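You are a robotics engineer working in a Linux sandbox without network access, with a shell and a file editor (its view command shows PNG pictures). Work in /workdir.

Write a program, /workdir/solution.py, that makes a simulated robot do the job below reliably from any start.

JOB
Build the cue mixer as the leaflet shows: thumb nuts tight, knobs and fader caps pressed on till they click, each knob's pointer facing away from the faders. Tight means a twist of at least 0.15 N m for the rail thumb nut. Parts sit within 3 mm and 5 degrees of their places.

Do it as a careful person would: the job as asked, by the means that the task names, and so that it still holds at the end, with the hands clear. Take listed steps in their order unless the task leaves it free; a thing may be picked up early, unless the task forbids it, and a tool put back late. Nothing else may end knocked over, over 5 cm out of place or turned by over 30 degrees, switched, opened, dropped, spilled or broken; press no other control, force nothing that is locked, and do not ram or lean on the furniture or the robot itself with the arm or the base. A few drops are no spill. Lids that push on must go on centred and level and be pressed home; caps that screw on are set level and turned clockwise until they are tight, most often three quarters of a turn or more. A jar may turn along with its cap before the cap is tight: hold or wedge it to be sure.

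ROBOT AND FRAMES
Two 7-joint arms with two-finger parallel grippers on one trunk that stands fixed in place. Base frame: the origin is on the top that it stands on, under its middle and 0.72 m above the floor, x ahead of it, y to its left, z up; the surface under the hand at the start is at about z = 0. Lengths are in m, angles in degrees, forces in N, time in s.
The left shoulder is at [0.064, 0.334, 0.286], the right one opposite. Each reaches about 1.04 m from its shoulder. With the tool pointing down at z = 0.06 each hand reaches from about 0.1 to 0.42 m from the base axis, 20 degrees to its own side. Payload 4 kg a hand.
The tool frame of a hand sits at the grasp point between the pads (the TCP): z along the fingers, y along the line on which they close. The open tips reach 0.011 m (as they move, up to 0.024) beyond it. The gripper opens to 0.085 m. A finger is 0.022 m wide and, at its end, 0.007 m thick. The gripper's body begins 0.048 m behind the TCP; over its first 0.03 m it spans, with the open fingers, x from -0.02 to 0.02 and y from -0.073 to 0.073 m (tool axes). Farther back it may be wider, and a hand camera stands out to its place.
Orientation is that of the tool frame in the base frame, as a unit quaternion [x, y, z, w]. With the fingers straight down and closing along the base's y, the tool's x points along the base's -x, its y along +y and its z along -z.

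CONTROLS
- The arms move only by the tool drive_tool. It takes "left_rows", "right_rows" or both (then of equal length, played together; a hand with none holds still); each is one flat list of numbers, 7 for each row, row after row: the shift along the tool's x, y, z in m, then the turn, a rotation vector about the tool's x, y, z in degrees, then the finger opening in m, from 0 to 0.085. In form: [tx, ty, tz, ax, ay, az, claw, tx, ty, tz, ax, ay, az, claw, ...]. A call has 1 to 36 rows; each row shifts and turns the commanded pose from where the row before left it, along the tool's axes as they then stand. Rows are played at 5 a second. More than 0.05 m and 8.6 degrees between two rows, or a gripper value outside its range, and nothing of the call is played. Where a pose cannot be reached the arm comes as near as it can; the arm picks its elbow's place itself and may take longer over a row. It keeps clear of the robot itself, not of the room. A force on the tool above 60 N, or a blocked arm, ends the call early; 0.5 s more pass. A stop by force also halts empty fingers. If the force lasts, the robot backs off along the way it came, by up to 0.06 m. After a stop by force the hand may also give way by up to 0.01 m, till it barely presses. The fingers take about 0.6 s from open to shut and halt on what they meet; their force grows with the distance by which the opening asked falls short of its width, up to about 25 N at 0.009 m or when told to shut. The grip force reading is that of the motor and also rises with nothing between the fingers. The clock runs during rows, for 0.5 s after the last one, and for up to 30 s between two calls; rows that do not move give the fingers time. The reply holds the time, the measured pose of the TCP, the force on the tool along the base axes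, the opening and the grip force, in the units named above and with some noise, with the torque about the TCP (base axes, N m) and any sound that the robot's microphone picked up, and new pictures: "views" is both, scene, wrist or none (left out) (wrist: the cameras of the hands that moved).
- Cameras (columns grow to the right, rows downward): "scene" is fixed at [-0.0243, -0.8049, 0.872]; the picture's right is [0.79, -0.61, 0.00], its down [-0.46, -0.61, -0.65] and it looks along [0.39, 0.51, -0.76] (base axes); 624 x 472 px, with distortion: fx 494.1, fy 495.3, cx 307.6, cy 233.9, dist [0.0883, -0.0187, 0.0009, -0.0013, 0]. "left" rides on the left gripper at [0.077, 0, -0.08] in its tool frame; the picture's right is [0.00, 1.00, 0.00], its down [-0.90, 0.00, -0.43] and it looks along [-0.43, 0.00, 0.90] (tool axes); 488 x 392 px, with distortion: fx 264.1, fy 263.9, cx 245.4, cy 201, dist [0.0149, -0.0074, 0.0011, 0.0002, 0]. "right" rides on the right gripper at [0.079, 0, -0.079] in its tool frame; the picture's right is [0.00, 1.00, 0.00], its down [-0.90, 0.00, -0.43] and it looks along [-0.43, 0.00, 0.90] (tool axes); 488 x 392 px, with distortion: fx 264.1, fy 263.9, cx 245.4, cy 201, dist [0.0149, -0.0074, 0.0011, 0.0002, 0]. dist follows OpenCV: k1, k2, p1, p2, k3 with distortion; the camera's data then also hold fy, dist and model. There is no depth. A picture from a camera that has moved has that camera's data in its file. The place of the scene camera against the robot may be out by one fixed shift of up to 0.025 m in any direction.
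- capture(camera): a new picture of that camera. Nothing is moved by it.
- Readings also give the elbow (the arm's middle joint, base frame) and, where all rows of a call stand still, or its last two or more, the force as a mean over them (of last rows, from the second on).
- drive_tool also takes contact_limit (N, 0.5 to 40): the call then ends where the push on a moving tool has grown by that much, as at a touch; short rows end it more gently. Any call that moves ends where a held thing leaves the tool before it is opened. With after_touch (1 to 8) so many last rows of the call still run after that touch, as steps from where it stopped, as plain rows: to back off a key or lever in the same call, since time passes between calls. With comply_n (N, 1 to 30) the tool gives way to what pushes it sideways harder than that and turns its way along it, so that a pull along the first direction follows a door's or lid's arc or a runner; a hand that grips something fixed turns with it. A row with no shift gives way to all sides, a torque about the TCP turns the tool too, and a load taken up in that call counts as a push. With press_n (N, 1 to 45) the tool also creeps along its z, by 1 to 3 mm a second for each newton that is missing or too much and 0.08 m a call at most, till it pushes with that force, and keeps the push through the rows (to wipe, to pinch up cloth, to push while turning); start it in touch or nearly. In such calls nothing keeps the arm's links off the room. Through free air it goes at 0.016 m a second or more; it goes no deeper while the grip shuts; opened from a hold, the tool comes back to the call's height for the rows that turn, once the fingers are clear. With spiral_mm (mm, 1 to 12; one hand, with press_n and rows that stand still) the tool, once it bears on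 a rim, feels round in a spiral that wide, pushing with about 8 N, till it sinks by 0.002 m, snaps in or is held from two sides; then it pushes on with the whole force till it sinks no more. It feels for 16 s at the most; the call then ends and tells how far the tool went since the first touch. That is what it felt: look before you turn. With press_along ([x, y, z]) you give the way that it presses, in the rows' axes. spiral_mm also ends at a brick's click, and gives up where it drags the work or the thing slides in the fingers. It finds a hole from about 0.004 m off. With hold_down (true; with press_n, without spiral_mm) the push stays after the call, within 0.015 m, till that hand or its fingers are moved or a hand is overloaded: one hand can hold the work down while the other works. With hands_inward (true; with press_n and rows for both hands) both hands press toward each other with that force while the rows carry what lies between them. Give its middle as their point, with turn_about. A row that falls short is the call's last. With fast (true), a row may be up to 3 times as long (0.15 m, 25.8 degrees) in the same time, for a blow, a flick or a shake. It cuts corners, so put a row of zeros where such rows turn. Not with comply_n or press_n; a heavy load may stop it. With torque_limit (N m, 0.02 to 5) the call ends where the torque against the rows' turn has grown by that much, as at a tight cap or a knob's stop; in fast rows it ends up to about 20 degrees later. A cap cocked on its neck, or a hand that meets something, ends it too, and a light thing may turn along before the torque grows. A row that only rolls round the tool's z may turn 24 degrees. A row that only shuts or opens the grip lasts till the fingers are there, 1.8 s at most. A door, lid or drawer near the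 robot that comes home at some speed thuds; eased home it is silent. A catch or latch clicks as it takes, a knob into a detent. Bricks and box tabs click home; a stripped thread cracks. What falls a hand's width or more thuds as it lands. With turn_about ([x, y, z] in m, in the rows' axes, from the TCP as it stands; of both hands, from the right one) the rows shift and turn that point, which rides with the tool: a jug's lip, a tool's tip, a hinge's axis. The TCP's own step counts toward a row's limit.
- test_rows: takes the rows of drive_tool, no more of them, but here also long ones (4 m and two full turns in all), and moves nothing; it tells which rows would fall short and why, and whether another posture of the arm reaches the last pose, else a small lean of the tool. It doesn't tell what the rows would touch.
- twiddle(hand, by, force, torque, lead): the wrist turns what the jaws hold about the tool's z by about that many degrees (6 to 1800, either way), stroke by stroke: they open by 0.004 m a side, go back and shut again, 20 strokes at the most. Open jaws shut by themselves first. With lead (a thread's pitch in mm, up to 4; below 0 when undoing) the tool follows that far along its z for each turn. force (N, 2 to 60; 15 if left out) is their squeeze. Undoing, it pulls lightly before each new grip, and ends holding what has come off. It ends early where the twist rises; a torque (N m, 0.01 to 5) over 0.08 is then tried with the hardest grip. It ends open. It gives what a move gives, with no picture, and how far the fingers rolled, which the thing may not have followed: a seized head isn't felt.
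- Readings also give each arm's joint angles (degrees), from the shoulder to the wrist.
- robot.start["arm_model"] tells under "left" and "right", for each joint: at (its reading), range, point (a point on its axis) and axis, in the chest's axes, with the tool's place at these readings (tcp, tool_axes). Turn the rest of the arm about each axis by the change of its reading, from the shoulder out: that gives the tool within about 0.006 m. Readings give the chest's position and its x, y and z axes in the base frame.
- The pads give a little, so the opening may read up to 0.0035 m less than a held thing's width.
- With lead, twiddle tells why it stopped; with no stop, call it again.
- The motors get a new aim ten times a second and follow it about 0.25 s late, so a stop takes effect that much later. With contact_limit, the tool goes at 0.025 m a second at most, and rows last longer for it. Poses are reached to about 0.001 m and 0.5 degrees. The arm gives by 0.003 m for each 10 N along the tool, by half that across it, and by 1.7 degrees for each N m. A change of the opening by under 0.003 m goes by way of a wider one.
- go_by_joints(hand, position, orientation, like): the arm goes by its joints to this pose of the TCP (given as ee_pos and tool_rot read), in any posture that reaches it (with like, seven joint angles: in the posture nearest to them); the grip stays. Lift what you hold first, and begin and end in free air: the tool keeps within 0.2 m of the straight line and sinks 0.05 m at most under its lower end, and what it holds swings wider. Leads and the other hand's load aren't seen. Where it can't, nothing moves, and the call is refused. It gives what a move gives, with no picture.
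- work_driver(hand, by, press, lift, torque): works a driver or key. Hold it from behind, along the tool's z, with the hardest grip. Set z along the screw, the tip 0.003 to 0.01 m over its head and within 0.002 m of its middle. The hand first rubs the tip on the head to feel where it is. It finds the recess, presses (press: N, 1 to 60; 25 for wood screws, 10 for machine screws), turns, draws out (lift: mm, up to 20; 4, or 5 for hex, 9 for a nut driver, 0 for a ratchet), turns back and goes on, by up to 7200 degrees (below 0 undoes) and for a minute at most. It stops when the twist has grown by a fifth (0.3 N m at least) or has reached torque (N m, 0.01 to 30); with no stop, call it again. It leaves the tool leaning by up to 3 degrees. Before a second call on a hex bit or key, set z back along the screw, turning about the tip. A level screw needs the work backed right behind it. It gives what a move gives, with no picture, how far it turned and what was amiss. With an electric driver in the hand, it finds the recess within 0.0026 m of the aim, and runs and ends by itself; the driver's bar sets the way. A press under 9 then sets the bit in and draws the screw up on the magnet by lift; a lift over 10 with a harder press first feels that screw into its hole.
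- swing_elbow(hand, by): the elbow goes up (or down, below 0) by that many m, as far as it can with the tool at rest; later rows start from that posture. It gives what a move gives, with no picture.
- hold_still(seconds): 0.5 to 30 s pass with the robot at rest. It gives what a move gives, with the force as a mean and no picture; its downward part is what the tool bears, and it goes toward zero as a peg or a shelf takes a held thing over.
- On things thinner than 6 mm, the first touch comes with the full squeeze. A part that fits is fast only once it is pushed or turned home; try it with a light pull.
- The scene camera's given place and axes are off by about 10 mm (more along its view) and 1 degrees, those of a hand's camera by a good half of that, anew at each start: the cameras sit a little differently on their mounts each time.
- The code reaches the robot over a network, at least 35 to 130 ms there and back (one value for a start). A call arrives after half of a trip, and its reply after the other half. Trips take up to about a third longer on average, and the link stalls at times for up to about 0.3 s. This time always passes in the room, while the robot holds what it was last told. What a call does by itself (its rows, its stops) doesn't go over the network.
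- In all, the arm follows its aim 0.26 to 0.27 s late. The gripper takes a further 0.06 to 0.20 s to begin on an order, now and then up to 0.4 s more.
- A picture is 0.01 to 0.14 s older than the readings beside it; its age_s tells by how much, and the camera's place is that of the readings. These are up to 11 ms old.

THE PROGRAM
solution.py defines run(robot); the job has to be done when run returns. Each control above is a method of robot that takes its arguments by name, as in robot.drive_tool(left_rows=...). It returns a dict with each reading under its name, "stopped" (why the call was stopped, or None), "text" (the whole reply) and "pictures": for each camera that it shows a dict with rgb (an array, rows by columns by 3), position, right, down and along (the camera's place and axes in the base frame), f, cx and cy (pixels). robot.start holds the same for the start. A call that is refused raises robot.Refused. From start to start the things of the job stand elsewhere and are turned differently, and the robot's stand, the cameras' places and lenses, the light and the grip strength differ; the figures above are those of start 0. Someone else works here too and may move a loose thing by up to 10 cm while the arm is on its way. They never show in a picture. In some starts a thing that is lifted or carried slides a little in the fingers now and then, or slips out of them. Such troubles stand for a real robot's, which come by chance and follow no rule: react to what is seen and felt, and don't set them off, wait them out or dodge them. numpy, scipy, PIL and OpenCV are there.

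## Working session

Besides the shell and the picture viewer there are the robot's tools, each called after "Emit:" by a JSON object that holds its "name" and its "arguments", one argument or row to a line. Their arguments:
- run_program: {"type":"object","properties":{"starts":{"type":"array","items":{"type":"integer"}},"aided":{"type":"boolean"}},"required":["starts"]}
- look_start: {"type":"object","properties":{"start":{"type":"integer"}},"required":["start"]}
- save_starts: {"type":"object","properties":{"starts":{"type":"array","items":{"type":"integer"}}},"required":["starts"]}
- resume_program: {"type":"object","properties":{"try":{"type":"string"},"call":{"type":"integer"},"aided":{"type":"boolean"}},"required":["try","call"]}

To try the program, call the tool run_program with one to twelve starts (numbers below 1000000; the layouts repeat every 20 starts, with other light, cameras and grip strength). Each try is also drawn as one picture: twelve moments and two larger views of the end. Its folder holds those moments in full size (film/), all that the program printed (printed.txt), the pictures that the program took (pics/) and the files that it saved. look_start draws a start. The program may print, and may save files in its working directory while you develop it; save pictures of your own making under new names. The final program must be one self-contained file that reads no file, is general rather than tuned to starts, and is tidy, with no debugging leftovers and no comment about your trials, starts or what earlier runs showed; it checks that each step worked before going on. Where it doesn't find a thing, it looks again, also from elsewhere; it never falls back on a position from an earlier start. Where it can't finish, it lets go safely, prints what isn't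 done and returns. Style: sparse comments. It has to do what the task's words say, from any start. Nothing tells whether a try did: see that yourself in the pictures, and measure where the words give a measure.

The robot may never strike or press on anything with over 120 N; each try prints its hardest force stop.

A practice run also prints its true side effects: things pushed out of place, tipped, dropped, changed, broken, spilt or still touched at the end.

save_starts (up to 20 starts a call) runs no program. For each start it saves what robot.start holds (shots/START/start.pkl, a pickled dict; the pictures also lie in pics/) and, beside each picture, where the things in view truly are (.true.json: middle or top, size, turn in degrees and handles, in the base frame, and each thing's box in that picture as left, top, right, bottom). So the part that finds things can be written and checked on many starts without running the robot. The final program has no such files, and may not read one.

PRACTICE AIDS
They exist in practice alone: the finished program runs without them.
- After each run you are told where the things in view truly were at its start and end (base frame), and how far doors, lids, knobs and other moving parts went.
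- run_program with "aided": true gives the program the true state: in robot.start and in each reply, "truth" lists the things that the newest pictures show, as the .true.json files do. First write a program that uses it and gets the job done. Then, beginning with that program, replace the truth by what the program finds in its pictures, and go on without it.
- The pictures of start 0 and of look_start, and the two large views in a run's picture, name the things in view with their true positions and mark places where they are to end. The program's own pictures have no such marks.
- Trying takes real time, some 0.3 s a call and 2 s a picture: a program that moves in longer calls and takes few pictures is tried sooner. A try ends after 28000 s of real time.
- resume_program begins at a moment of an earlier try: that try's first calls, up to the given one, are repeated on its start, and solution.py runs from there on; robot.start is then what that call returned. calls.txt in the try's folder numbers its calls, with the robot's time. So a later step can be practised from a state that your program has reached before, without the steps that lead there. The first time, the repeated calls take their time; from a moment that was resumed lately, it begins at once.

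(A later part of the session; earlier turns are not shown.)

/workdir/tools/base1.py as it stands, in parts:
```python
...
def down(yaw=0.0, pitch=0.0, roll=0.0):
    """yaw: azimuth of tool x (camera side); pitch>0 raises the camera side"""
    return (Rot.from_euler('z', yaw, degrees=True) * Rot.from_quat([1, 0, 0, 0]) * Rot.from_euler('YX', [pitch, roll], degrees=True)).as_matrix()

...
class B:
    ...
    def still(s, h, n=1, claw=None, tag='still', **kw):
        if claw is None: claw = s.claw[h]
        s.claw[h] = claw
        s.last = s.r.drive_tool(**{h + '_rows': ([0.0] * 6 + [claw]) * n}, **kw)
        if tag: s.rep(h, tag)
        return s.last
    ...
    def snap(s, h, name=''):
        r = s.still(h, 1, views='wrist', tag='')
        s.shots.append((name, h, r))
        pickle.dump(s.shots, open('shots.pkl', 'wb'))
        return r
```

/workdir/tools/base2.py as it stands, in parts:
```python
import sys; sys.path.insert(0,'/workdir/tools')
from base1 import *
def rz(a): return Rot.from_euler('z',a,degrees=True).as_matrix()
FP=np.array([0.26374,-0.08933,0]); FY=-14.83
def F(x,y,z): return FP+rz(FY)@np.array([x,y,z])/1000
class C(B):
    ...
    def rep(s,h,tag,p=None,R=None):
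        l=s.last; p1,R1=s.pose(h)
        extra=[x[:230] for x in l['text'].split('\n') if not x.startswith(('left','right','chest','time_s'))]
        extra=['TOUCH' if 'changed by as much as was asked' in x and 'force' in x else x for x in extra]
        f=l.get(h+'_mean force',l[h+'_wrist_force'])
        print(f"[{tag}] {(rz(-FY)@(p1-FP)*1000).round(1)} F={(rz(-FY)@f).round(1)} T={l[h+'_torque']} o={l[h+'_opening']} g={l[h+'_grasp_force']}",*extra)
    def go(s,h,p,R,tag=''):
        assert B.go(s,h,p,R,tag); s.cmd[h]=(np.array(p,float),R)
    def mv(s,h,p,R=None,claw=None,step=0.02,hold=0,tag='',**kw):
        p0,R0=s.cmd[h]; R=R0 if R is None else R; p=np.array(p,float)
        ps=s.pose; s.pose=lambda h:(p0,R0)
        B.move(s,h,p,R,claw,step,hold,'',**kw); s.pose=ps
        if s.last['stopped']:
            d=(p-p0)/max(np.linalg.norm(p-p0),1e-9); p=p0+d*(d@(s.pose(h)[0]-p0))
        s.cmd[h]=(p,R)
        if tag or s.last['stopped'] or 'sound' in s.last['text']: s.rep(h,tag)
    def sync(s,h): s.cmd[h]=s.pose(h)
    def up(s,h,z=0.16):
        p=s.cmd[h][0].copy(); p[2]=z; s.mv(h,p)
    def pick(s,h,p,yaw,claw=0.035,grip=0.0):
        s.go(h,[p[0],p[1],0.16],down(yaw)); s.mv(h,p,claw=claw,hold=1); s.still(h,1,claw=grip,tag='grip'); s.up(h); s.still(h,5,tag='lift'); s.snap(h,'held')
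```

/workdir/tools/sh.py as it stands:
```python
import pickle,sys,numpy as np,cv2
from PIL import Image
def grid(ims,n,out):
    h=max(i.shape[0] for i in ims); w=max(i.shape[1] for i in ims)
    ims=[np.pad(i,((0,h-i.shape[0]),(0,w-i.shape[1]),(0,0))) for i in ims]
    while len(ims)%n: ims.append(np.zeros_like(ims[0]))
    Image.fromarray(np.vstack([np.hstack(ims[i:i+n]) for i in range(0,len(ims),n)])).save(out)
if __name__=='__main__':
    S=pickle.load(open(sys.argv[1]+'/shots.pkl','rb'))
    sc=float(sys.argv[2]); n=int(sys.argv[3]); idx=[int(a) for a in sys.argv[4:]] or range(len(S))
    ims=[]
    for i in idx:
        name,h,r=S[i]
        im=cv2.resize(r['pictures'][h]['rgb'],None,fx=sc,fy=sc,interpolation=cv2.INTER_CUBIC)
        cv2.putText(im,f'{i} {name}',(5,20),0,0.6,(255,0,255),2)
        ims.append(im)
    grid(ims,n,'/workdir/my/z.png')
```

Emit:
{"name": "resume_program", "arguments": {
  "try": "009_start15",
  "call": 155,
  "aided": true
}}

```text
start 15: the program ran to its end; ended at 649 s after 125 calls; force stops 0; side effects: none; picture: runs/010_start15/film.png
truly, at the start (base frame, m): mixer frame middle [0.264, -0.089, 0.03], turned -15.0 degrees; vocal strip middle [0.383, 0.195, 0.031], turned -99.0 degrees; guitar strip middle [0.365, 0.414, 0.027], turned -141.0 degrees; drum strip middle [0.553, -0.045, 0.022], turned -14.0 degrees; master strip middle [0.35, 0.273, 0.031], turned -101.0 degrees; clamp rail middle [0.434, -0.405, 0.021], turned -90.0 degrees; clamp rail middle [0.474, -0.405, 0.021], turned -90.0 degrees; rail thumb nut middle [0.406, -0.593, 0.008], turned -71.0 degrees; rail thumb nut middle [0.274, -0.561, 0.008], turned -63.0 degrees; rail thumb nut middle [0.188, -0.417, 0.008], turned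 -16.0 degrees; rail thumb nut middle [0.292, -0.449, 0.017], turned 148.0 degrees; vocal knob middle [0.462, -0.143, 0.009], turned 39.0 degrees; guitar knob middle [0.541, -0.188, 0.009], turned 102.0 degrees; drum knob middle [0.234, -0.251, 0.009], turned -79.0 degrees; vocal knob middle [0.161, -0.252, 0.009], turned 89.0 degrees; guitar knob middle [0.262, -0.49, 0.018], turned -137.0 degrees
truly, at the end (base frame, m): mixer frame middle [0.263, -0.09, 0.03], turned -15.0 degrees; vocal strip middle [0.199, -0.074, 0.034], turned -15.0 degrees; guitar strip middle [0.354, 0.052, 0.034], turned -161.0 degrees; drum strip middle [0.284, -0.096, 0.034], turned -15.0 degrees; master strip middle [0.327, -0.107, 0.034], turned -15.0 degrees; clamp rail middle [0.268, -0.051, 0.046], turned -18.0 degrees; clamp rail middle [0.242, -0.169, 0.046], turned -14.0 degrees; rail thumb nut middle [0.395, -0.021, 0.051], turned 176.0 degrees; rail thumb nut middle [0.188, -0.417, 0.008], turned -16.0 degrees; rail thumb nut middle [0.292, -0.449, 0.017], turned 148.0 degrees; vocal knob middle [0.214, -0.017, 0.059], turned 72.0 degrees; guitar knob middle [0.252, -0.055, 0.017], turned -41.0 degrees; drum knob middle [0.234, -0.251, 0.009], turned -79.0 degrees; vocal knob middle [0.161, -0.252, 0.009], turned 89.0 degrees; guitar knob middle [0.262, -0.49, 0.018], turned -137.0 degrees; drum knob middle [0.335, -0.482, 0.018], turned 71.0 degrees
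.  17.4] T=[-0.07, 0.1, 0.02] o=0.0185 g=41.8
[press25] [-66.   58.1  75.9] F=[-2.5 -2.6 21.2] T=[-0.23, 0.15, -0.03] o=0.0185 g=41.4
{'stopped': None, 'time_s': 537.1, 'pictures': {}}
[still] [-66.2  57.7  76.2] F=[-0.2  0.   0.2] T=[0.02, -0.02, 0.02] o=0.0281 g=0.0
    [(array([-66.6,  57.2,  59. ]), 89, 19)]
[grip] [292.5 -26.5  29.2] F=[-0.1 -0.2 -0. ] T=[-0.01, 0.03, 0.0] o=0.0186 g=41.8
[lift] [293.1 -25.6 160.2] F=[-0.2 -0.  -0.2] T=[0.0, 0.03, -0.02] o=0.0186 g=41.8
[knob 1 0] [-20.6  57.5  75.7] F=[0.8 0.5 0.8] T=[-0.03, 0.04, 0.01] o=0.0186 g=41.9 TOUCH
[knob 2 0] [-20.5  57.   75.9] F=[-0.6 -0.1  1.3] T=[0.0, 0.02, -0.02] o=0.0186 g=41.8 TOUCH
[knob 3 0] [-19.2  57.7  75.8] F=[-0.5  0.3 -0.4] T=[-0.04, 0.01, -0.01] o=0.0186 g=41.8 TOUCH
[knob 0 0] [-21.8  56.7  76.1] F=[ 0.2 -0.   0.8] T=[0.01, -0.03, 0.01] o=0.0186 g=41.8 TOUCH
[press5] [-21.7  57.9  75.7] F=[0.5 0.4 4.6] T=[0.0, 0.06, -0.03] o=0.0186 g=41.9
[press10] [-21.7  57.9  75.6] F=[ 0.2 -0.6  9.7] T=[-0.07, 0.16, -0.01] o=0.0186 g=41.6
[press15] [-21.6  57.9  75.6] F=[ 0.1 -1.6 14.3] T=[-0.13, 0.2, 0.02] o=0.0186 g=42.1
[press20] [-21.5  58.2  75.5] F=[ 0.2 -2.5 19.5] T=[-0.23, 0.36, 0.03] o=0.0186 g=41.7
[press25] [-21.5  58.6  75.3] F=[ 0.3 -2.3 24.8] T=[-0.23, 0.38, -0.04] o=0.0186 g=42.1
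{'stopped': None, 'time_s': 589.6, 'pictures': {}}
[still] [-21.6  58.5  75. ] F=[ 0.2 -0.1 -0.1] T=[0.0, -0.01, 0.03] o=0.0281 g=0.0
    [(array([-66.9,  58.2,  59. ]), 88, 22)]
[grip] [265.7 -98.7  26.3] F=[ 0.2 -0.6  2.4] T=[0.0, -0.04, 0.01] o=0.0161 g=41.3
[lift] [265.1 -96.8 159.7] F=[ 0.1  0.2 -0.2] T=[0.01, -0.01, 0.02] o=0.0161 g=42.3
[cap 2 0] [-19.7 -46.9  60.5] F=[-0.3  0.3  0. ] T=[0.01, 0.0, 0.02] o=0.0161 g=41.5
[cap 1 0] [-20.8 -47.7  59.4] F=[ 0.2  1.1 -0.5] T=[-0.03, 0.02, -0.01] o=0.0161 g=42.1
[cap 0 2] [-22.1 -45.1  59.2] F=[-0.  -0.2  0.1] T=[0.01, 0.0, -0.03] o=0.0161 g=41.7
[cap 0 0] [-22.  -47.   57.8] F=[-0.1  0.5 -0.2] T=[-0.01, 0.0, -0.01] o=0.0161 g=41.8
[press5] [-22.4 -46.9  54.3] F=[-0.8 -0.1  2.7] T=[-0.03, -0.05, 0.01] o=0.0161 g=42.0
[press10] [-22.4 -46.9  54.3] F=[-0.4 -1.   9.3] T=[0.0, -0.04, 0.01] o=0.0161 g=42.0
[press15] [-22.4 -46.9  54.2] F=[-0.8 -1.6 14.4] T=[-0.04, 0.02, 0.01] o=0.0161 g=41.6
[press20] [-22.4 -46.9  54.2] F=[-0.8 -2.3 19.5] T=[-0.04, 0.01, 0.04] o=0.0161 g=41.9
[press25] [-22.4 -46.9  54.2] F=[-1.2 -2.9 24.9] T=[-0.09, 0.05, 0.0] o=0.0161 g=41.8
[still] [-22.7 -46.6  54.7] F=[ 0.1 -0.1  2.2] T=[-0.01, 0.02, 0.11] o=0.0289 g=0.1
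    []
```

```bash
cd /workdir; d=$(ls -d runs/010*); head -c -1900 $d/printed.txt;  python3 tools/sh.py $d 0.6 6
```

```text
[tw] [102.5  82.   84.1] F=[-0.1 -0.2  1.5] T=[0.03, -0.05, 0.02] o=0.0 g=33.3 fingers rolled: 0.0 strokes: 0 stopped: the jaws are shut, and hold nothing
341.4 {'stopped': 'the jaws are shut, and hold nothing', 'time_s': 341.4, 'fingers rolled': 0.0, 'strokes': 0, 'pictures': {}}
    [(array([111.1,  97. ,  51. ]), 191, 11)]
[tw] [102.4  82.   84.6] F=[ 0.2 -0.1  1.9] T=[0.02, 0.03, 0.02] o=0.0 g=33.8 fingers rolled: 0.0 strokes: 0 stopped: the jaws are shut, and hold nothing
345.0 {'stopped': 'the jaws are shut, and hold nothing', 'time_s': 345.0, 'fingers rolled': 0.0, 'strokes': 0, 'pictures': {}}
    [(array([110.6,  98.9,  51. ]), 191, 11)]
[grip] [ 266.3 -449.4   27.7] F=[-0.   0.2 -0.4] T=[0.03, 0.01, 0.0] o=0.0217 g=42.1
[lift] [ 265.4 -450.1  160.2] F=[-0.1  0.3 -0.4] T=[-0.04, 0.02, -0.03] o=0.0217 g=42.1
[ 70.2844  19.1412  -0.     113.7799  -0.      47.0789 -70.2844]
[in 1 0] [-103.4   82.5   83.6] F=[-1.   0.6 -0.4] T=[0.02, 0.03, 0.03] o=0.0217 g=41.8 TOUCH
[in 2 0] [-102.4   81.1   86.9] F=[-0.2  0.5  1. ] T=[0.0, 0.0, 0.02] o=0.0217 g=41.7 TOUCH
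[in 3 0] [-101.1   81.8   86.8] F=[0.9 0.  0.1] T=[0.01, 0.04, 0.03] o=0.0217 g=41.6 TOUCH
[in 0 0] [-104.5   81.3   83.7] F=[-0.9 -1.4  0.4] T=[0.01, 0.02, 0.0] o=0.0217 g=41.6 TOUCH
[turn] [-105.8   81.3   82.7] F=[-3.6 -2.5  3.2] T=[-0.01, 0.0, 0.01] o=0.0217 g=41.9
8.400000000000034 17.014225721359253 [113.8, 43.2, 66.1, 120.8, -52.4, 52.7, -95.3]
[back] [-104.1   81.6   82.3] F=[-1.9  0.1  0.1] T=[0.04, 0.01, 0.02] o=0.0218 g=41.8
14.900000000000034 23.221680641174316
[turn] [-106.2   82.1   81.2] F=[-7.1 -0.3  4.2] T=[0.1, 0.17, 0.03] o=0.0218 g=41.8
8.399999999999977 17.524261474609375 [79.4, 28.4, 12.4, 119.6, -11.5, 33.1, -137.5]
[back] [-103.6   82.6   80. ] F=[-0.2  1.4  0.7] T=[0.04, 0.06, -0.01] o=0.0222 g=41.8
14.800000000000011 22.951409578323364
[turn] [-106.6   82.5   79.1] F=[-6.   0.1  2.8] T=[0.09, 0.05, 0.01] o=0.0214 g=41.8
8.399999999999977 17.257447957992554 [62.5, 29.2, -10.2, 119.1, 8.6, 32.2, -157.4]
[back] [-103.9   82.3   78.4] F=[-1.7  1.2  0.3] T=[-0.02, 0.02, 0.02] o=0.0223 g=42.0
15.099999999999966 24.222288846969604
[turn] [-106.3   82.2   77.4] F=[-6.4 -0.9  3. ] T=[0.12, 0.2, 0.02] o=0.0223 g=41.0
8.400000000000034 17.239103317260742 [57.2, 30.3, -17.5, 119.2, 15.7, 32.5, -164.3]
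[back] [-104.1   81.6   76.6] F=[-1.5  0.2  0. ] T=[0.03, 0.03, 0.01] o=0.0213 g=41.8
15.0 23.025710582733154
[turn] [-106.2   81.9   75.5] F=[-4.9 -2.   2.4] T=[0.02, 0.15, -0.06] o=0.0213 g=41.5
8.400000000000034 16.200215339660645 [52.8, 31.7, -23.8, 118.8, 21.9, 33.7, -170.5]
[back] [-103.6   82.8   75.1] F=[0.5 0.  0.4] T=[-0.01, 0.01, 0.01] o=0.0213 g=41.7
15.400000000000034 21.871541500091553
[turn] [-106.2   82.6   74.3] F=[-5.3 -0.3  2.8] T=[0.09, 0.17, -0.01] o=0.0213 g=42.0
8.299999999999955 16.465580224990845 [58.2, 30.6, -16.2, 119.2, 14.7, 32.0, -163.3]
[back] [-103.7   82.3   72.8] F=[-2.9  1.  -0.2] T=[0.05, 0.02, 0.0] o=0.0213 g=41.6
15.399999999999977 22.447712898254395
[turn] [-106.2   82.7   71.9] F=[-6.3  0.4  2.5] T=[0.06, 0.23, 0.01] o=0.0213 g=41.4
8.600000000000023 19.86687922477722 [61.2, 30.4, -12.4, 119.6, 11.9, 31.0, -160.9]
[back] [-103.9   82.2   70.8] F=[-0.8  0.6  0.7] T=[0.0, 0.04, 0.0] o=0.0213 g=41.7
15.5 25.10855197906494
[turn] [-103.1   80.5   70.5] F=[0. 0. 0.] T=[-0.04, 0.0, -0.13] o=0.0213 g=42.3 stopped in row 3 (right hand): the torque grew by the amount asked; the commanded pose is now the measured one
2.3000000000000114 3.7533416748046875 [24.3, 63.0, -80.7, 118.5, 69.4, 70.1, 27.9]
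    [(array([-104.8,   80.2,   58. ]), -137, 0), (array([108.7,  98.4,  51. ]), 190, 11)]
[turn] [-103.1   80.2   70.4] F=[0.  0.3 0.5] T=[0.02, 0.0, -0.16] o=0.0213 g=42.0 stopped in row 5 (right hand): the torque grew by the amount asked; the commanded pose is now the measured one
20.6
    [(array([-104.8,   80.2,   58. ]), -144, 0), (array([108.7,  98.4,  51. ]), 190, 11)]
[turn] [-103.1   80.1   70.4] F=[-0.5 -0.2  0.1] T=[-0.02, -0.02, -0.13] o=0.0213 g=41.7 stopped in row 3 (right hand): the torque grew by the amount asked; the commanded pose is now the measured one
17.9
    [(array([-104.8,   80.2,   57. ]), -147, 0), (array([109.7,  98.7,  51. ]), 190, 11)]
[turn] [-103.2   80.    70.4] F=[-1.  -0.1  0.2] T=[0.03, 0.01, -0.16] o=0.0213 g=41.5 stopped in row 3 (right hand): the torque grew by the amount asked; the commanded pose is now the measured one
15.2
    [(array([-104.8,   80.2,   57. ]), -149, 0), (array([109.7,  98.7,  51. ]), 190, 11)]
[turn] [-103.    79.5   70.6] F=[-0.3 -0.5  0.1] T=[0.01, 0.02, -0.14] o=0.0213 g=41.1 stopped in row 3 (right hand): the torque grew by the amount asked; the commanded pose is now the measured one
13.9
    [(array([-104.8,   80.2,   57. ]), -149, 0), (array([109.7,  98.7,  51. ]), 190, 11)]
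[turn] [-103.1   79.5   70.6] F=[-0.6 -0.2  0.1] T=[0.04, 0.02, -0.21] o=0.0213 g=42.2 stopped in row 3 (right hand): the torque grew by the amount asked; the commanded pose is now the measured one
12.2
    [(array([-104.8,   80.2,   57. ]), -149, 0), (array([109.7,  98.7,  51. ]), 190, 11)]
[turn] [-103.5   79.3   70.5] F=[-0.5  0.8 -0.3] T=[0.04, -0.03, -0.05] o=0.0213 g=41.7 stopped in row 6 (right hand): the torque grew by the amount asked; the commanded pose is now the measured one
3.0
    [(array([-104.8,   80.2,   57. ]), -150, 0), (array([109.7,  98.7,  51. ]), 190, 11)]
[still] [-103.5   79.3   70.5] F=[-0.1  0.2 -0.3] T=[0.02, 0.01, -0.01] o=0.0317 g=0.0
[grip] [204.8  -1.5  28.9] F=[ 0.2 -0.2 -0.2] T=[0.02, 0.02, -0.02] o=0.0185 g=41.9
[lift] [204.9  -2.  160. ] F=[-0.3 -0.1  0.1] T=[-0.02, 0.04, 0.0] o=0.0185 g=41.7
[knob 0 0] [-66.   57.4  83.8] F=[0.2 0.6 1.1] T=[-0.03, 0.02, 0.01] o=0.0185 g=42.3 TOUCH
[press5] [-65.3  57.6  83.5] F=[-0.2 -0.   4.5] T=[-0.01, -0.01, 0.0] o=0.0185 g=41.7
[press10] [-65.3  57.7  83.4] F=[-0.3 -0.9  9.4] T=[-0.07, 0.04, 0.03] o=0.0185 g=41.2
[press15] [-65.3  58.2  83.2] F=[-0.3 -1.7 14.4] T=[-0.09, 0.08, 0.0] o=0.0185 g=42.2
[press20] [-65.4  59.8  80.6] F=[-0.5 -1.  17.4] T=[-0.07, 0.1, 0.02] o=0.0185 g=41.8
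[press25] [-66.   58.1  75.9] F=[-2.5 -2.6 21.2] T=[-0.23, 0.15, -0.03] o=0.0185 g=41.4
{'stopped': None, 'time_s': 537.1, 'pictures': {}}
[still] [-66.2  57.7  76.2] F=[-0.2  0.   0.2] T=[0.02, -0.02, 0.02] o=0.0281 g=0.0
    [(array([-66.6,  57.2,  59. ]), 89, 19)]
[grip] [292.5 -26.5  29.2] F=[-0.1 -0.2 -0. ] T=[-0.01, 0.03, 0.0] o=0.0186 g=41.8
[lift] [293.1 -25.6 160.2] F=[-0.2 -0.  -0.2] T=[0.0, 0.03, -0.02] o=0.0186 g=41.8
[knob 1 0] [-20.6  57.5  75.7] F=[0.8 0.5 0.8] T=[-0.03, 0.04, 0.01] o=0.0186 g=41.9 TOUCH
[knob 2 0] [-20.5  57.   75.9
```

View /workdir/my/z.png

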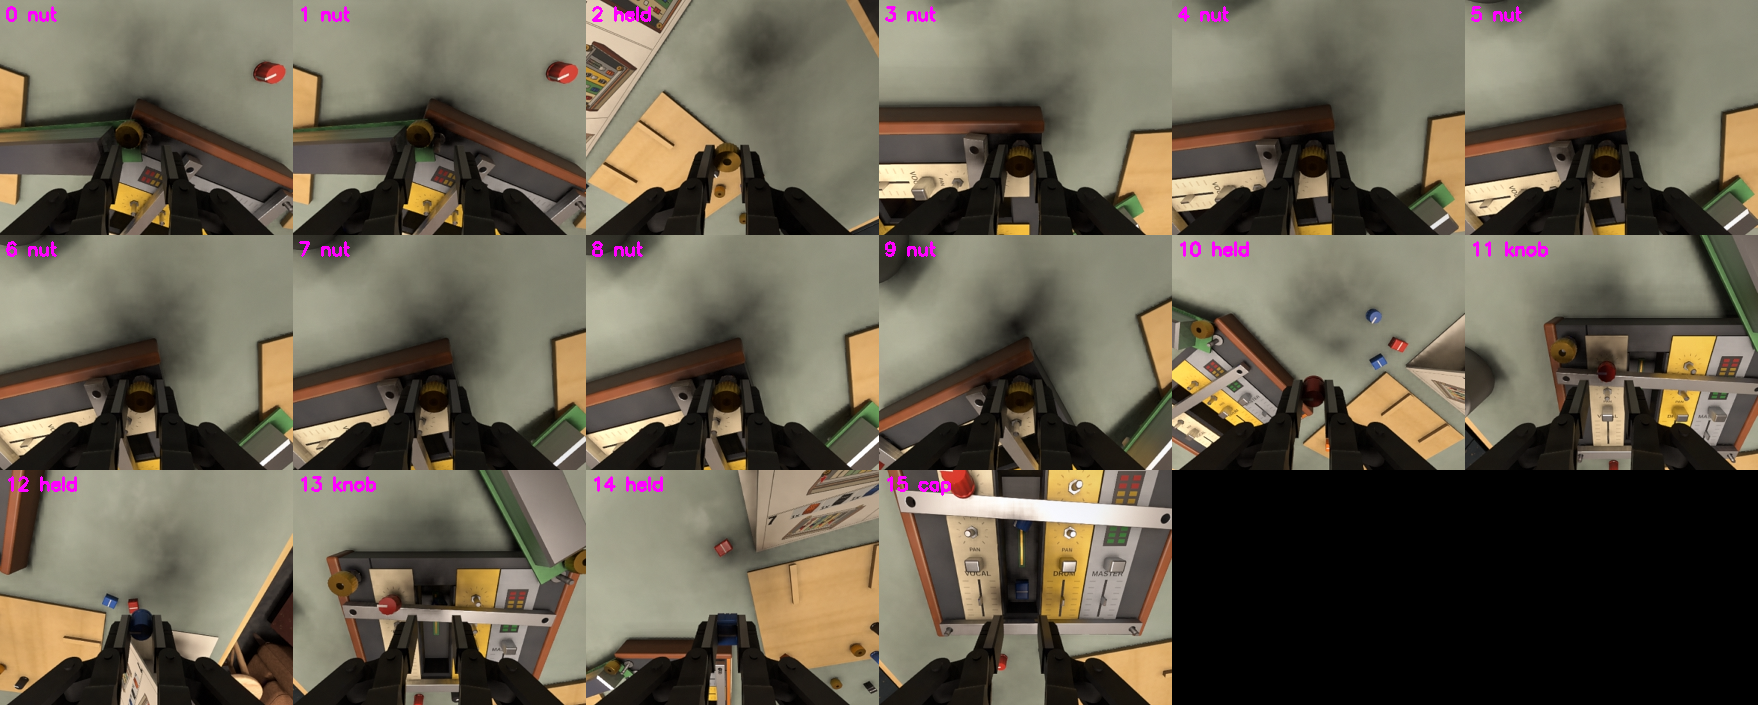

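```bash
cd /workdir; paste <(sed -n '78,100p' runs/009_start15/calls.txt) <(sed -n '78,100p' runs/010_start15/calls.txt)
```

```text
78 162.4 s drive_tool	78 162.4 s drive_tool
79 163.2 s drive_tool	79 163.2 s drive_tool
80 169.9 s go_by_joints	80 170.0 s go_by_joints
81 172.8 s go_by_joints	81 172.9 s go_by_joints
82 174.6 s drive_tool	82 174.7 s drive_tool
83 176.2 s drive_tool	83 176.2 s drive_tool
84 177.8 s drive_tool	84 177.8 s drive_tool
85 179.3 s drive_tool	85 179.4 s drive_tool
86 180.1 s drive_tool	86 180.1 s drive_tool
87 188.5 s go_by_joints	87 186.9 s go_by_joints
88 189.9 s drive_tool	88 188.3 s drive_tool
89 193.3 s drive_tool	89 206.4 s drive_tool
90 194.3 s drive_tool	90 207.8 s drive_tool
91 195.8 s drive_tool	91 209.4 s drive_tool
92 199.6 s go_by_joints	92 212.7 s go_by_joints
93 204.7 s go_by_joints	93 217.8 s go_by_joints
94 206.7 s drive_tool	94 219.7 s drive_tool
95 207.9 s drive_tool	95 220.9 s drive_tool
96 209.6 s drive_tool	96 222.7 s drive_tool
97 211.2 s drive_tool	97 224.2 s drive_tool
98 212.0 s drive_tool	98 225.0 s drive_tool
99 215.5 s go_by_joints	99 228.5 s go_by_joints
100 218.5 s go_by_joints	100 231.6 s go_by_joints
```

```bash
cd /workdir; cat > solution.py <<'E'
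import sys; sys.path.insert(0,'/workdir/tools')
from base2 import *
def run(robot):
    b = C(robot)
    def tr(n):
        b.snap(h,n); print('   ',[((rz(-FY)@(t['centre']-FP)*1000).round(1),round(t['yaw']-FY),t['tilt']) for t in b.last['truth'] if n in t['name'] and t['centre'][2]>.03])
    b.go('right', [0.2, -0.65, 0.35], down(-60))
    h='left'
    b.pick(h,np.r_[.383,.195,.009]+rz(-99)@[0,-.006,.031+.0243],-99,0.026)
    b.go(h,F(-66,-6,160),down(FY)); b.mv(h,F(-66,-6,96)); b.still(h,10,press_n=10,spiral_mm=4,tag='spiral'); b.sync(h)
    b.still(h,1,claw=0.026); b.up(h)
    for (c,yaw,x,y,dyaw) in (([.462,-.143,0],39,-66,57,0),([.161,-.252,0],-91,-66,22,180+12)):
        b.pick(h,np.array(c)+[0,0,.005+.0243],yaw,0.032)
        b.go(h,F(x,y,160),down(FY+dyaw))
        for dx,dy in ([(1,0),(2,0),(-1,0),(-2,0),(0,0)] if y==57 else []):
            b.mv(h,F(x+dx,y+dy,90))
            b.mv(h,F(x+dx,y+dy,66),step=0.001,contact_limit=3,tag=f'knob {dx} {dy}')
            if dx or dy: b.up(h,0.09)
        if y==57:
            for f in (5,10,15,20,25): b.still(h,6,press_n=f,tag=f'press{f}'); print({k:v for k,v in b.last.items() if not k.startswith(('left','right','text','chest','truth','pictures','time','stopped'))})
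        else:
            b.mv(h,F(x+2,y+1,87)); b.still(h,10,press_n=20,spiral_mm=4,tag='spiral')
        b.sync(h); tr('knob')
        p,R=b.cmd[h]
        b.mv(h,p+[0,0,.002],step=.0003,contact_limit=3,tag='pull'); b.sync(h);p,R=b.cmd[h]
        b.mv(h,p,rz(-8)@R,torque_limit=.15,tag='twist'); b.sync(h)
        b.still(h,1,claw=0.028); b.up(h,.12); tr('knob'); b.up(h)
    b.pick(h,[.4957,-.2516,.003+.0243],-14,0.03)
    x,y=-66,-47; b.go(h,F(x,y,160),down(FY-90))
    for dx,dy in [(2,0),(1,0),(0,2),(0,-2),(0,0)]:
        b.mv(h,F(x+dx,y+dy,85))
        b.mv(h,F(x+dx,y+dy,62),step=0.001,contact_limit=3,tag=f'cap {dx} {dy}')
        if dx or dy: b.up(h,0.085)
    for f in (5,10,15,20): b.still(h,6,press_n=f,tag=f'press{f}')
    b.sync(h); p,R=b.cmd[h]; b.mv(h,p+rz(FY)@[0,.003,0],step=.0003,contact_limit=3,tag='slide'); b.mv(h,p)
    b.still(h,1,claw=0.028); b.up(h,.12); tr('cap'); b.up(h)
    b.go('left', [0.3, 0.35, 0.25], down(-60)); h='right'
    b.pick(h,[.274,-.561,.004+.0243],-45,0.035)
    b.go(h,F(104,82,160),down(FY+45)); b.mv(h,F(106,83,90))
    b.still(h,8,press_n=8,spiral_mm=4,tag='spiral')
    for i in range(3):
        t=time.time();b.last=robot.twiddle(hand=h,by=1800,lead=1.0,torque=0.2); b.rep(h,'tw'); print(b.last['time_s'],time.time()-t,{k:v for k,v in b.last.items() if not k.startswith(('left','right','text','chest','truth'))}); b.claw[h]=b.last[h+'_opening']; tr('nut')
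E
```

```text
(no output)
```

Emit:
{"name": "run_program", "arguments": {
  "starts": [15],
  "aided": true
}}

```text
start 15: the program crashed; ended at 104 s after 46 calls; force stops 0; side effects: none; picture: runs/011_start15/film.png
truly, at the start (base frame, m): mixer frame middle [0.264, -0.089, 0.03], turned -15.0 degrees; vocal strip middle [0.383, 0.195, 0.031], turned -99.0 degrees; guitar strip middle [0.365, 0.414, 0.027], turned -141.0 degrees; drum strip middle [0.553, -0.045, 0.022], turned -14.0 degrees; master strip middle [0.35, 0.273, 0.031], turned -101.0 degrees; clamp rail middle [0.434, -0.405, 0.021], turned -90.0 degrees; clamp rail middle [0.474, -0.405, 0.021], turned -90.0 degrees; rail thumb nut middle [0.406, -0.593, 0.008], turned -71.0 degrees; rail thumb nut middle [0.274, -0.561, 0.008], turned -63.0 degrees; rail thumb nut middle [0.188, -0.417, 0.008], turned -16.0 degrees; rail thumb nut middle [0.292, -0.449, 0.017], turned 148.0 degrees; vocal knob middle [0.462, -0.143, 0.009], turned 39.0 degrees; guitar knob middle [0.541, -0.188, 0.009], turned 102.0 degrees; drum knob middle [0.234, -0.251, 0.009], turned -79.0 degrees; vocal knob middle [0.161, -0.252, 0.009], turned 89.0 degrees; guitar knob middle [0.262, -0.49, 0.018], turned -137.0 degrees
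truly, at the end (base frame, m): mixer frame middle [0.264, -0.089, 0.03], turned -15.0 degrees; vocal strip middle [0.2, -0.073, 0.034], turned -15.0 degrees; guitar strip middle [0.365, 0.414, 0.027], turned -141.0 degrees; master strip middle [0.35, 0.273, 0.031], turned -101.0 degrees; clamp rail middle [0.434, -0.405, 0.021], turned -90.0 degrees; clamp rail middle [0.474, -0.405, 0.021], turned -90.0 degrees; rail thumb nut middle [0.406, -0.593, 0.008], turned -71.0 degrees; rail thumb nut middle [0.274, -0.561, 0.008], turned -63.0 degrees; rail thumb nut middle [0.188, -0.417, 0.008], turned -16.0 degrees; rail thumb nut middle [0.292, -0.449, 0.017], turned 148.0 degrees; vocal knob middle [0.214, -0.017, 0.052], turned -15.0 degrees; drum knob middle [0.234, -0.251, 0.009], turned -79.0 degrees; vocal knob middle [0.161, -0.252, 0.009], turned 89.0 degrees; guitar knob middle [0.262, -0.49, 0.018], turned -137.0 degrees; drum knob middle [0.335, -0.482, 0.018], turned 71.0 degrees; guitar fader cap middle [0.495, -0.251, 0.007], turned -105.0 degrees
0006, 0.0006, -0.0007]
[still] [-65.4  -6.2  67.4] F=[ 0.3 -1.5 -0.8] T=[-0.01, 0.03, -0.01] o=0.026 g=0.1
[grip] [205.1  -1.   29.3] F=[-0.   0.   0.1] T=[-0.02, -0.01, 0.02] o=0.0183 g=41.4
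[lift] [205.6  -1.3 159.6] F=[ 0.1 -0.1 -0. ] T=[0.01, 0.02, 0.0] o=0.0183 g=41.7
[knob 1 0] [-65.3  56.7  72.8] F=[-0.6  0.5 -2.3] T=[0.03, 0.03, -0.01] o=0.0183 g=42.1 heard: snap TOUCH
[knob 2 0] [-65.1  56.5  73. ] F=[-3.3  1.7  1.9] T=[0.03, 0.08, 0.04] o=0.0183 g=40.9 TOUCH
[knob -1 0] [-66.5  57.2  83.2] F=[ 1.7  0.1 -1.8] T=[0.08, -0.07, -0.02] o=0.0183 g=41.7 TOUCH
[knob -2 0] [-66.7  56.8  83. ] F=[ 3.6 -0.4 -3. ] T=[0.05, -0.15, -0.01] o=0.0183 g=41.3 TOUCH
[knob 0 0] [-66.3  57.4  73.6] F=[ 0.2  0.9 -1.2] T=[-0.03, 0.06, -0.01] o=0.0183 g=41.5 TOUCH
[press5] [-65.4  56.7  72.7] F=[-1.4  0.5  2.4] T=[0.02, 0.1, -0.03] o=0.0183 g=41.7
{}
[press10] [-65.3  56.7  72.7] F=[-2.2  1.5  8. ] T=[0.05, 0.08, -0.01] o=0.0183 g=41.9
{}
[press15] [-65.3  56.7  72.7] F=[-2.5  2.7 12.8] T=[0.1, 0.11, 0.01] o=0.0183 g=42.3
{}
[press20] [-65.4  56.7  72.7] F=[-3.3  3.7 17.8] T=[0.15, 0.15, -0.01] o=0.0183 g=41.5
{}
[press25] [-65.4  56.7  72.7] F=[-4.1  4.4 22.8] T=[0.16, 0.14, 0.01] o=0.0183 g=41.7
{}
    [(array([-65.4,  56.5,  52. ]), 0, 0)]
[pull] [-65.4  56.8  72.9] F=[-0.3  0.3 -1. ] T=[-0.01, 0.04, -0.02] o=0.0183 g=42.2 TOUCH
[twist] [-65.9  57.   73.5] F=[-1.3 -0.1 -0.1] T=[0.01, 0.05, -0.28] o=0.0183 g=41.8 stopped in row 1 (left hand): the torque grew by the amount asked; the commanded pose is now the measured one
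[still] [-64.9  56.5  73.4] F=[-0.4  0.  -0.6] T=[-0.01, -0.01, 0.0] o=0.0279 g=0.1
    [(array([-66.6,  57.2,  52. ]), 0, 0)]
refused it found no way there; nothing moved
Traceback (most recent call last):
  File "solution.py", line 13, in run
    b.pick(h,np.array(c)+[0,0,.005+.0243],yaw,0.032)
    ~~~~~~^^^^^^^^^^^^^^^^^^^^^^^^^^^^^^^^^^^^^^^^^^
  File "/workdir/tools/base2.py", line 29, in pick
    s.go(h,[p[0],p[1],0.16],down(yaw)); s.mv(h,p,claw=claw,hold=1); s.still(h,1,claw=grip,tag='grip'); s.up(h); s.still(h,5,tag='lift'); s.snap(h,'held')
    ~~~~^^^^^^^^^^^^^^^^^^^^^^^^^^^^^^
  File "/workdir/tools/base2.py", line 16, in go
    assert B.go(s,h,p,R,tag); s.cmd[h]=(np.array(p,float),R)
           ~~~~^^^^^^^^^^^^^
AssertionError
```

```bash
cd /workdir; d=$(ls -d runs/011*); head -c -1900 $d/printed.txt | sed 's/ T=\[[^]]*\]//; s/ g=4[0-9.]*//'
```

```text
[grip] [ 36.7 304.4  64.8] F=[0.2 0.2 0.3] o=0.0119
[lift] [ 35.2 304.4 160.5] F=[ 0.   0.1 -1.7] o=0.0119
[spiral] [-65.5  -5.3  66.9] F=[0.2 0.5 5.5] o=0.0119 the left tool went since the first touch: [0.0006, 0.0006, -0.0007]
[still] [-65.4  -6.2  67.4] F=[ 0.3 -1.5 -0.8] o=0.026 g=0.1
[grip] [205.1  -1.   29.3] F=[-0.   0.   0.1] o=0.0183
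[lift] [205.6  -1.3 159.6] F=[ 0.1 -0.1 -0. ] o=0.0183
[knob 1 0] [-65.3  56.7  72.8] F=[-0.6  0.5 -2.3] o=0.0183 heard: snap TOUCH
[knob 2 0] [-65.1  56.5  73. ] F=[-3.3  1.7  1.9] o=0.0183 TOUCH
[knob -1 0] [-66.5  57.2  83.2] F=[ 1.7  0.1 -1.8] o=0.0183 TOUCH
[knob -2 0] [-66.7  56.8  83. ]
```

```bash
cd /workdir; ls; ls tools runs; cat tools/base1.py
```

```text
my
pics
runs
shots
solution.py
start0
tools
runs:
002_start1
003_start0
004_start15
005_start15
006_start15
007_start15
008_start15
009_start15
010_start15
011_start15

tools:
__pycache__
ba.py
base0.py
base1.py
base2.py
c15.py
ef.py
fitframe.py
fitframe2.py
mont.py
sh.py
tr.py
import numpy as np, pickle, time
from scipy.spatial.transform import Rotation as Rot
np.set_printoptions(precision=4, suppress=True, linewidth=200)

def down(yaw=0.0, pitch=0.0, roll=0.0):
    """yaw: azimuth of tool x (camera side); pitch>0 raises the camera side"""
    return (Rot.from_euler('z', yaw, degrees=True) * Rot.from_quat([1, 0, 0, 0]) * Rot.from_euler('YX', [pitch, roll], degrees=True)).as_matrix()

def wrap(a): return (a + 180) % 360 - 180
SH = {'left': np.array([0.06, 0.33, 0.286]), 'right': np.array([0.06, -0.33, 0.286])}
L1, L2, L3 = 0.4208, 0.3143, 0.3095
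def ik(h, p, R, swivel=0.0):
    w = p - R[:, 2] * L3 - SH[h]
    d = np.linalg.norm(w)
    c = (d * d - L1 * L1 - L2 * L2) / (2 * L1 * L2)
    if abs(c) > 1: return None
    q4 = np.arccos(c)
    az = np.arctan2(w[1], w[0])
    q2 = np.arccos(w[2] / d) - np.arctan2(L2 * np.sin(q4), L1 + L2 * c)
    U = Rot.from_rotvec(w / d * np.radians(swivel)) * Rot.from_euler('ZY', [az, q2])
    a = np.array([az, q2, 0]) if swivel == 0 else U.as_euler('ZYZ')
    F = U * Rot.from_euler('Y', q4)
    b = (F.inv() * Rot.from_matrix(R) * Rot.from_euler('Z', np.pi)).as_euler('ZYZ')
    q = np.degrees(np.r_[a, q4, b])
    return q * ([-1, 1, 1, 1, 1, 1, 1] if h == 'left' else [1, 1, -1, 1, -1, 1, -1])
def ok(q): return q is not None and np.all(np.abs(q) < [170, 120, 170, 141, 170, 113, 165]) and q[3] > 15
CAM = np.array([0.077, 0, -0.08]); AL = np.array([-0.43, 0, 0.903])

class B:
    def __init__(s, robot):
        s.r = robot; s.last = robot.start; s.shots = []; s.claw = {'left': 0.085, 'right': 0.085}; s.t = time.time()
    def pose(s, h):
        return np.array(s.last[h + '_ee_pos']), Rot.from_quat(s.last[h + '_tool_rot']).as_matrix()
    def rep(s, h, tag, p=None, R=None):
        l = s.last; p1, R1 = s.pose(h)
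        e = '' if p is None else f'err {(p1-p)*1000} {np.degrees(Rot.from_matrix(R.T@R1).as_rotvec()).round(2)}'
        extra = [x for x in l['text'].split('\n') if not x.startswith(('left', 'right', 'chest', 'time_s'))]
        print(f"[{tag}] t={l['time_s']} real={time.time()-s.t:.1f} {p1} {e} F={l[h+'_wrist_force']} T={l[h+'_torque']} o={l[h+'_opening']} g={l[h+'_grasp_force']}", l['stopped'] or '', extra or '')
        s.t = time.time()
    def move(s, h, p, R=None, claw=None, step=0.045, hold=0, tag='move', **kw):
        p0, R0 = s.pose(h)
        if R is None: R = R0
        if claw is None: claw = s.claw[h]
        s.claw[h] = claw
        p = np.array(p, float)
        rv = Rot.from_matrix(R0.T @ R).as_rotvec()
        n = max(1, int(np.ceil(max(np.linalg.norm(p - p0) / step, np.degrees(np.linalg.norm(rv)) / 8.4))))
        rows = []
        Rc = R0
        for i in range(n):
            rows.append(list(Rc.T @ (p - p0) / n) + list(np.degrees(rv / n)) + [claw])
            Rc = Rc @ Rot.from_rotvec(rv / n).as_matrix()
        rows += [[0] * 6 + [claw]] * hold
        for i in range(0, len(rows), 36):
            s.last = s.r.drive_tool(**{h + '_rows': [float(x) for r in rows[i:i + 36] for x in r]}, **kw)
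            if s.last['stopped']: break
        if tag: s.rep(h, tag, p, R)
        return s.last
    def still(s, h, n=1, claw=None, tag='still', **kw):
        if claw is None: claw = s.claw[h]
        s.claw[h] = claw
        s.last = s.r.drive_tool(**{h + '_rows': ([0.0] * 6 + [claw]) * n}, **kw)
        if tag: s.rep(h, tag)
        return s.last
    def go(s, h, p, R, tag='go'):
        p = np.array(p, float)
        q = ik(h, p, R)
        if not ok(q): print('no ik', h, p, q); return False
        try:
            s.last = s.r.go_by_joints(hand=h, position=p.tolist(), orientation=Rot.from_matrix(R).as_quat().tolist(), like=q.tolist())
        except s.r.Refused as e:
            print('refused', e); return False
        if tag: s.rep(h, tag, p, R); print('      dq', (np.array(s.last[h + '_joint angles']) - q).round(1))
        return True
    def look(s, h, target, dist, yaw=0, pitch=0, name=''):
        R = down(yaw, pitch)
        p = np.array(target) - R @ (CAM + AL * dist)
        if s.go(h, p, R): return s.snap(h, name)
    def snap(s, h, name=''):
        r = s.still(h, 1, views='wrist', tag='')
        s.shots.append((name, h, r))
        pickle.dump(s.shots, open('shots.pkl', 'wb'))
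        return r
```

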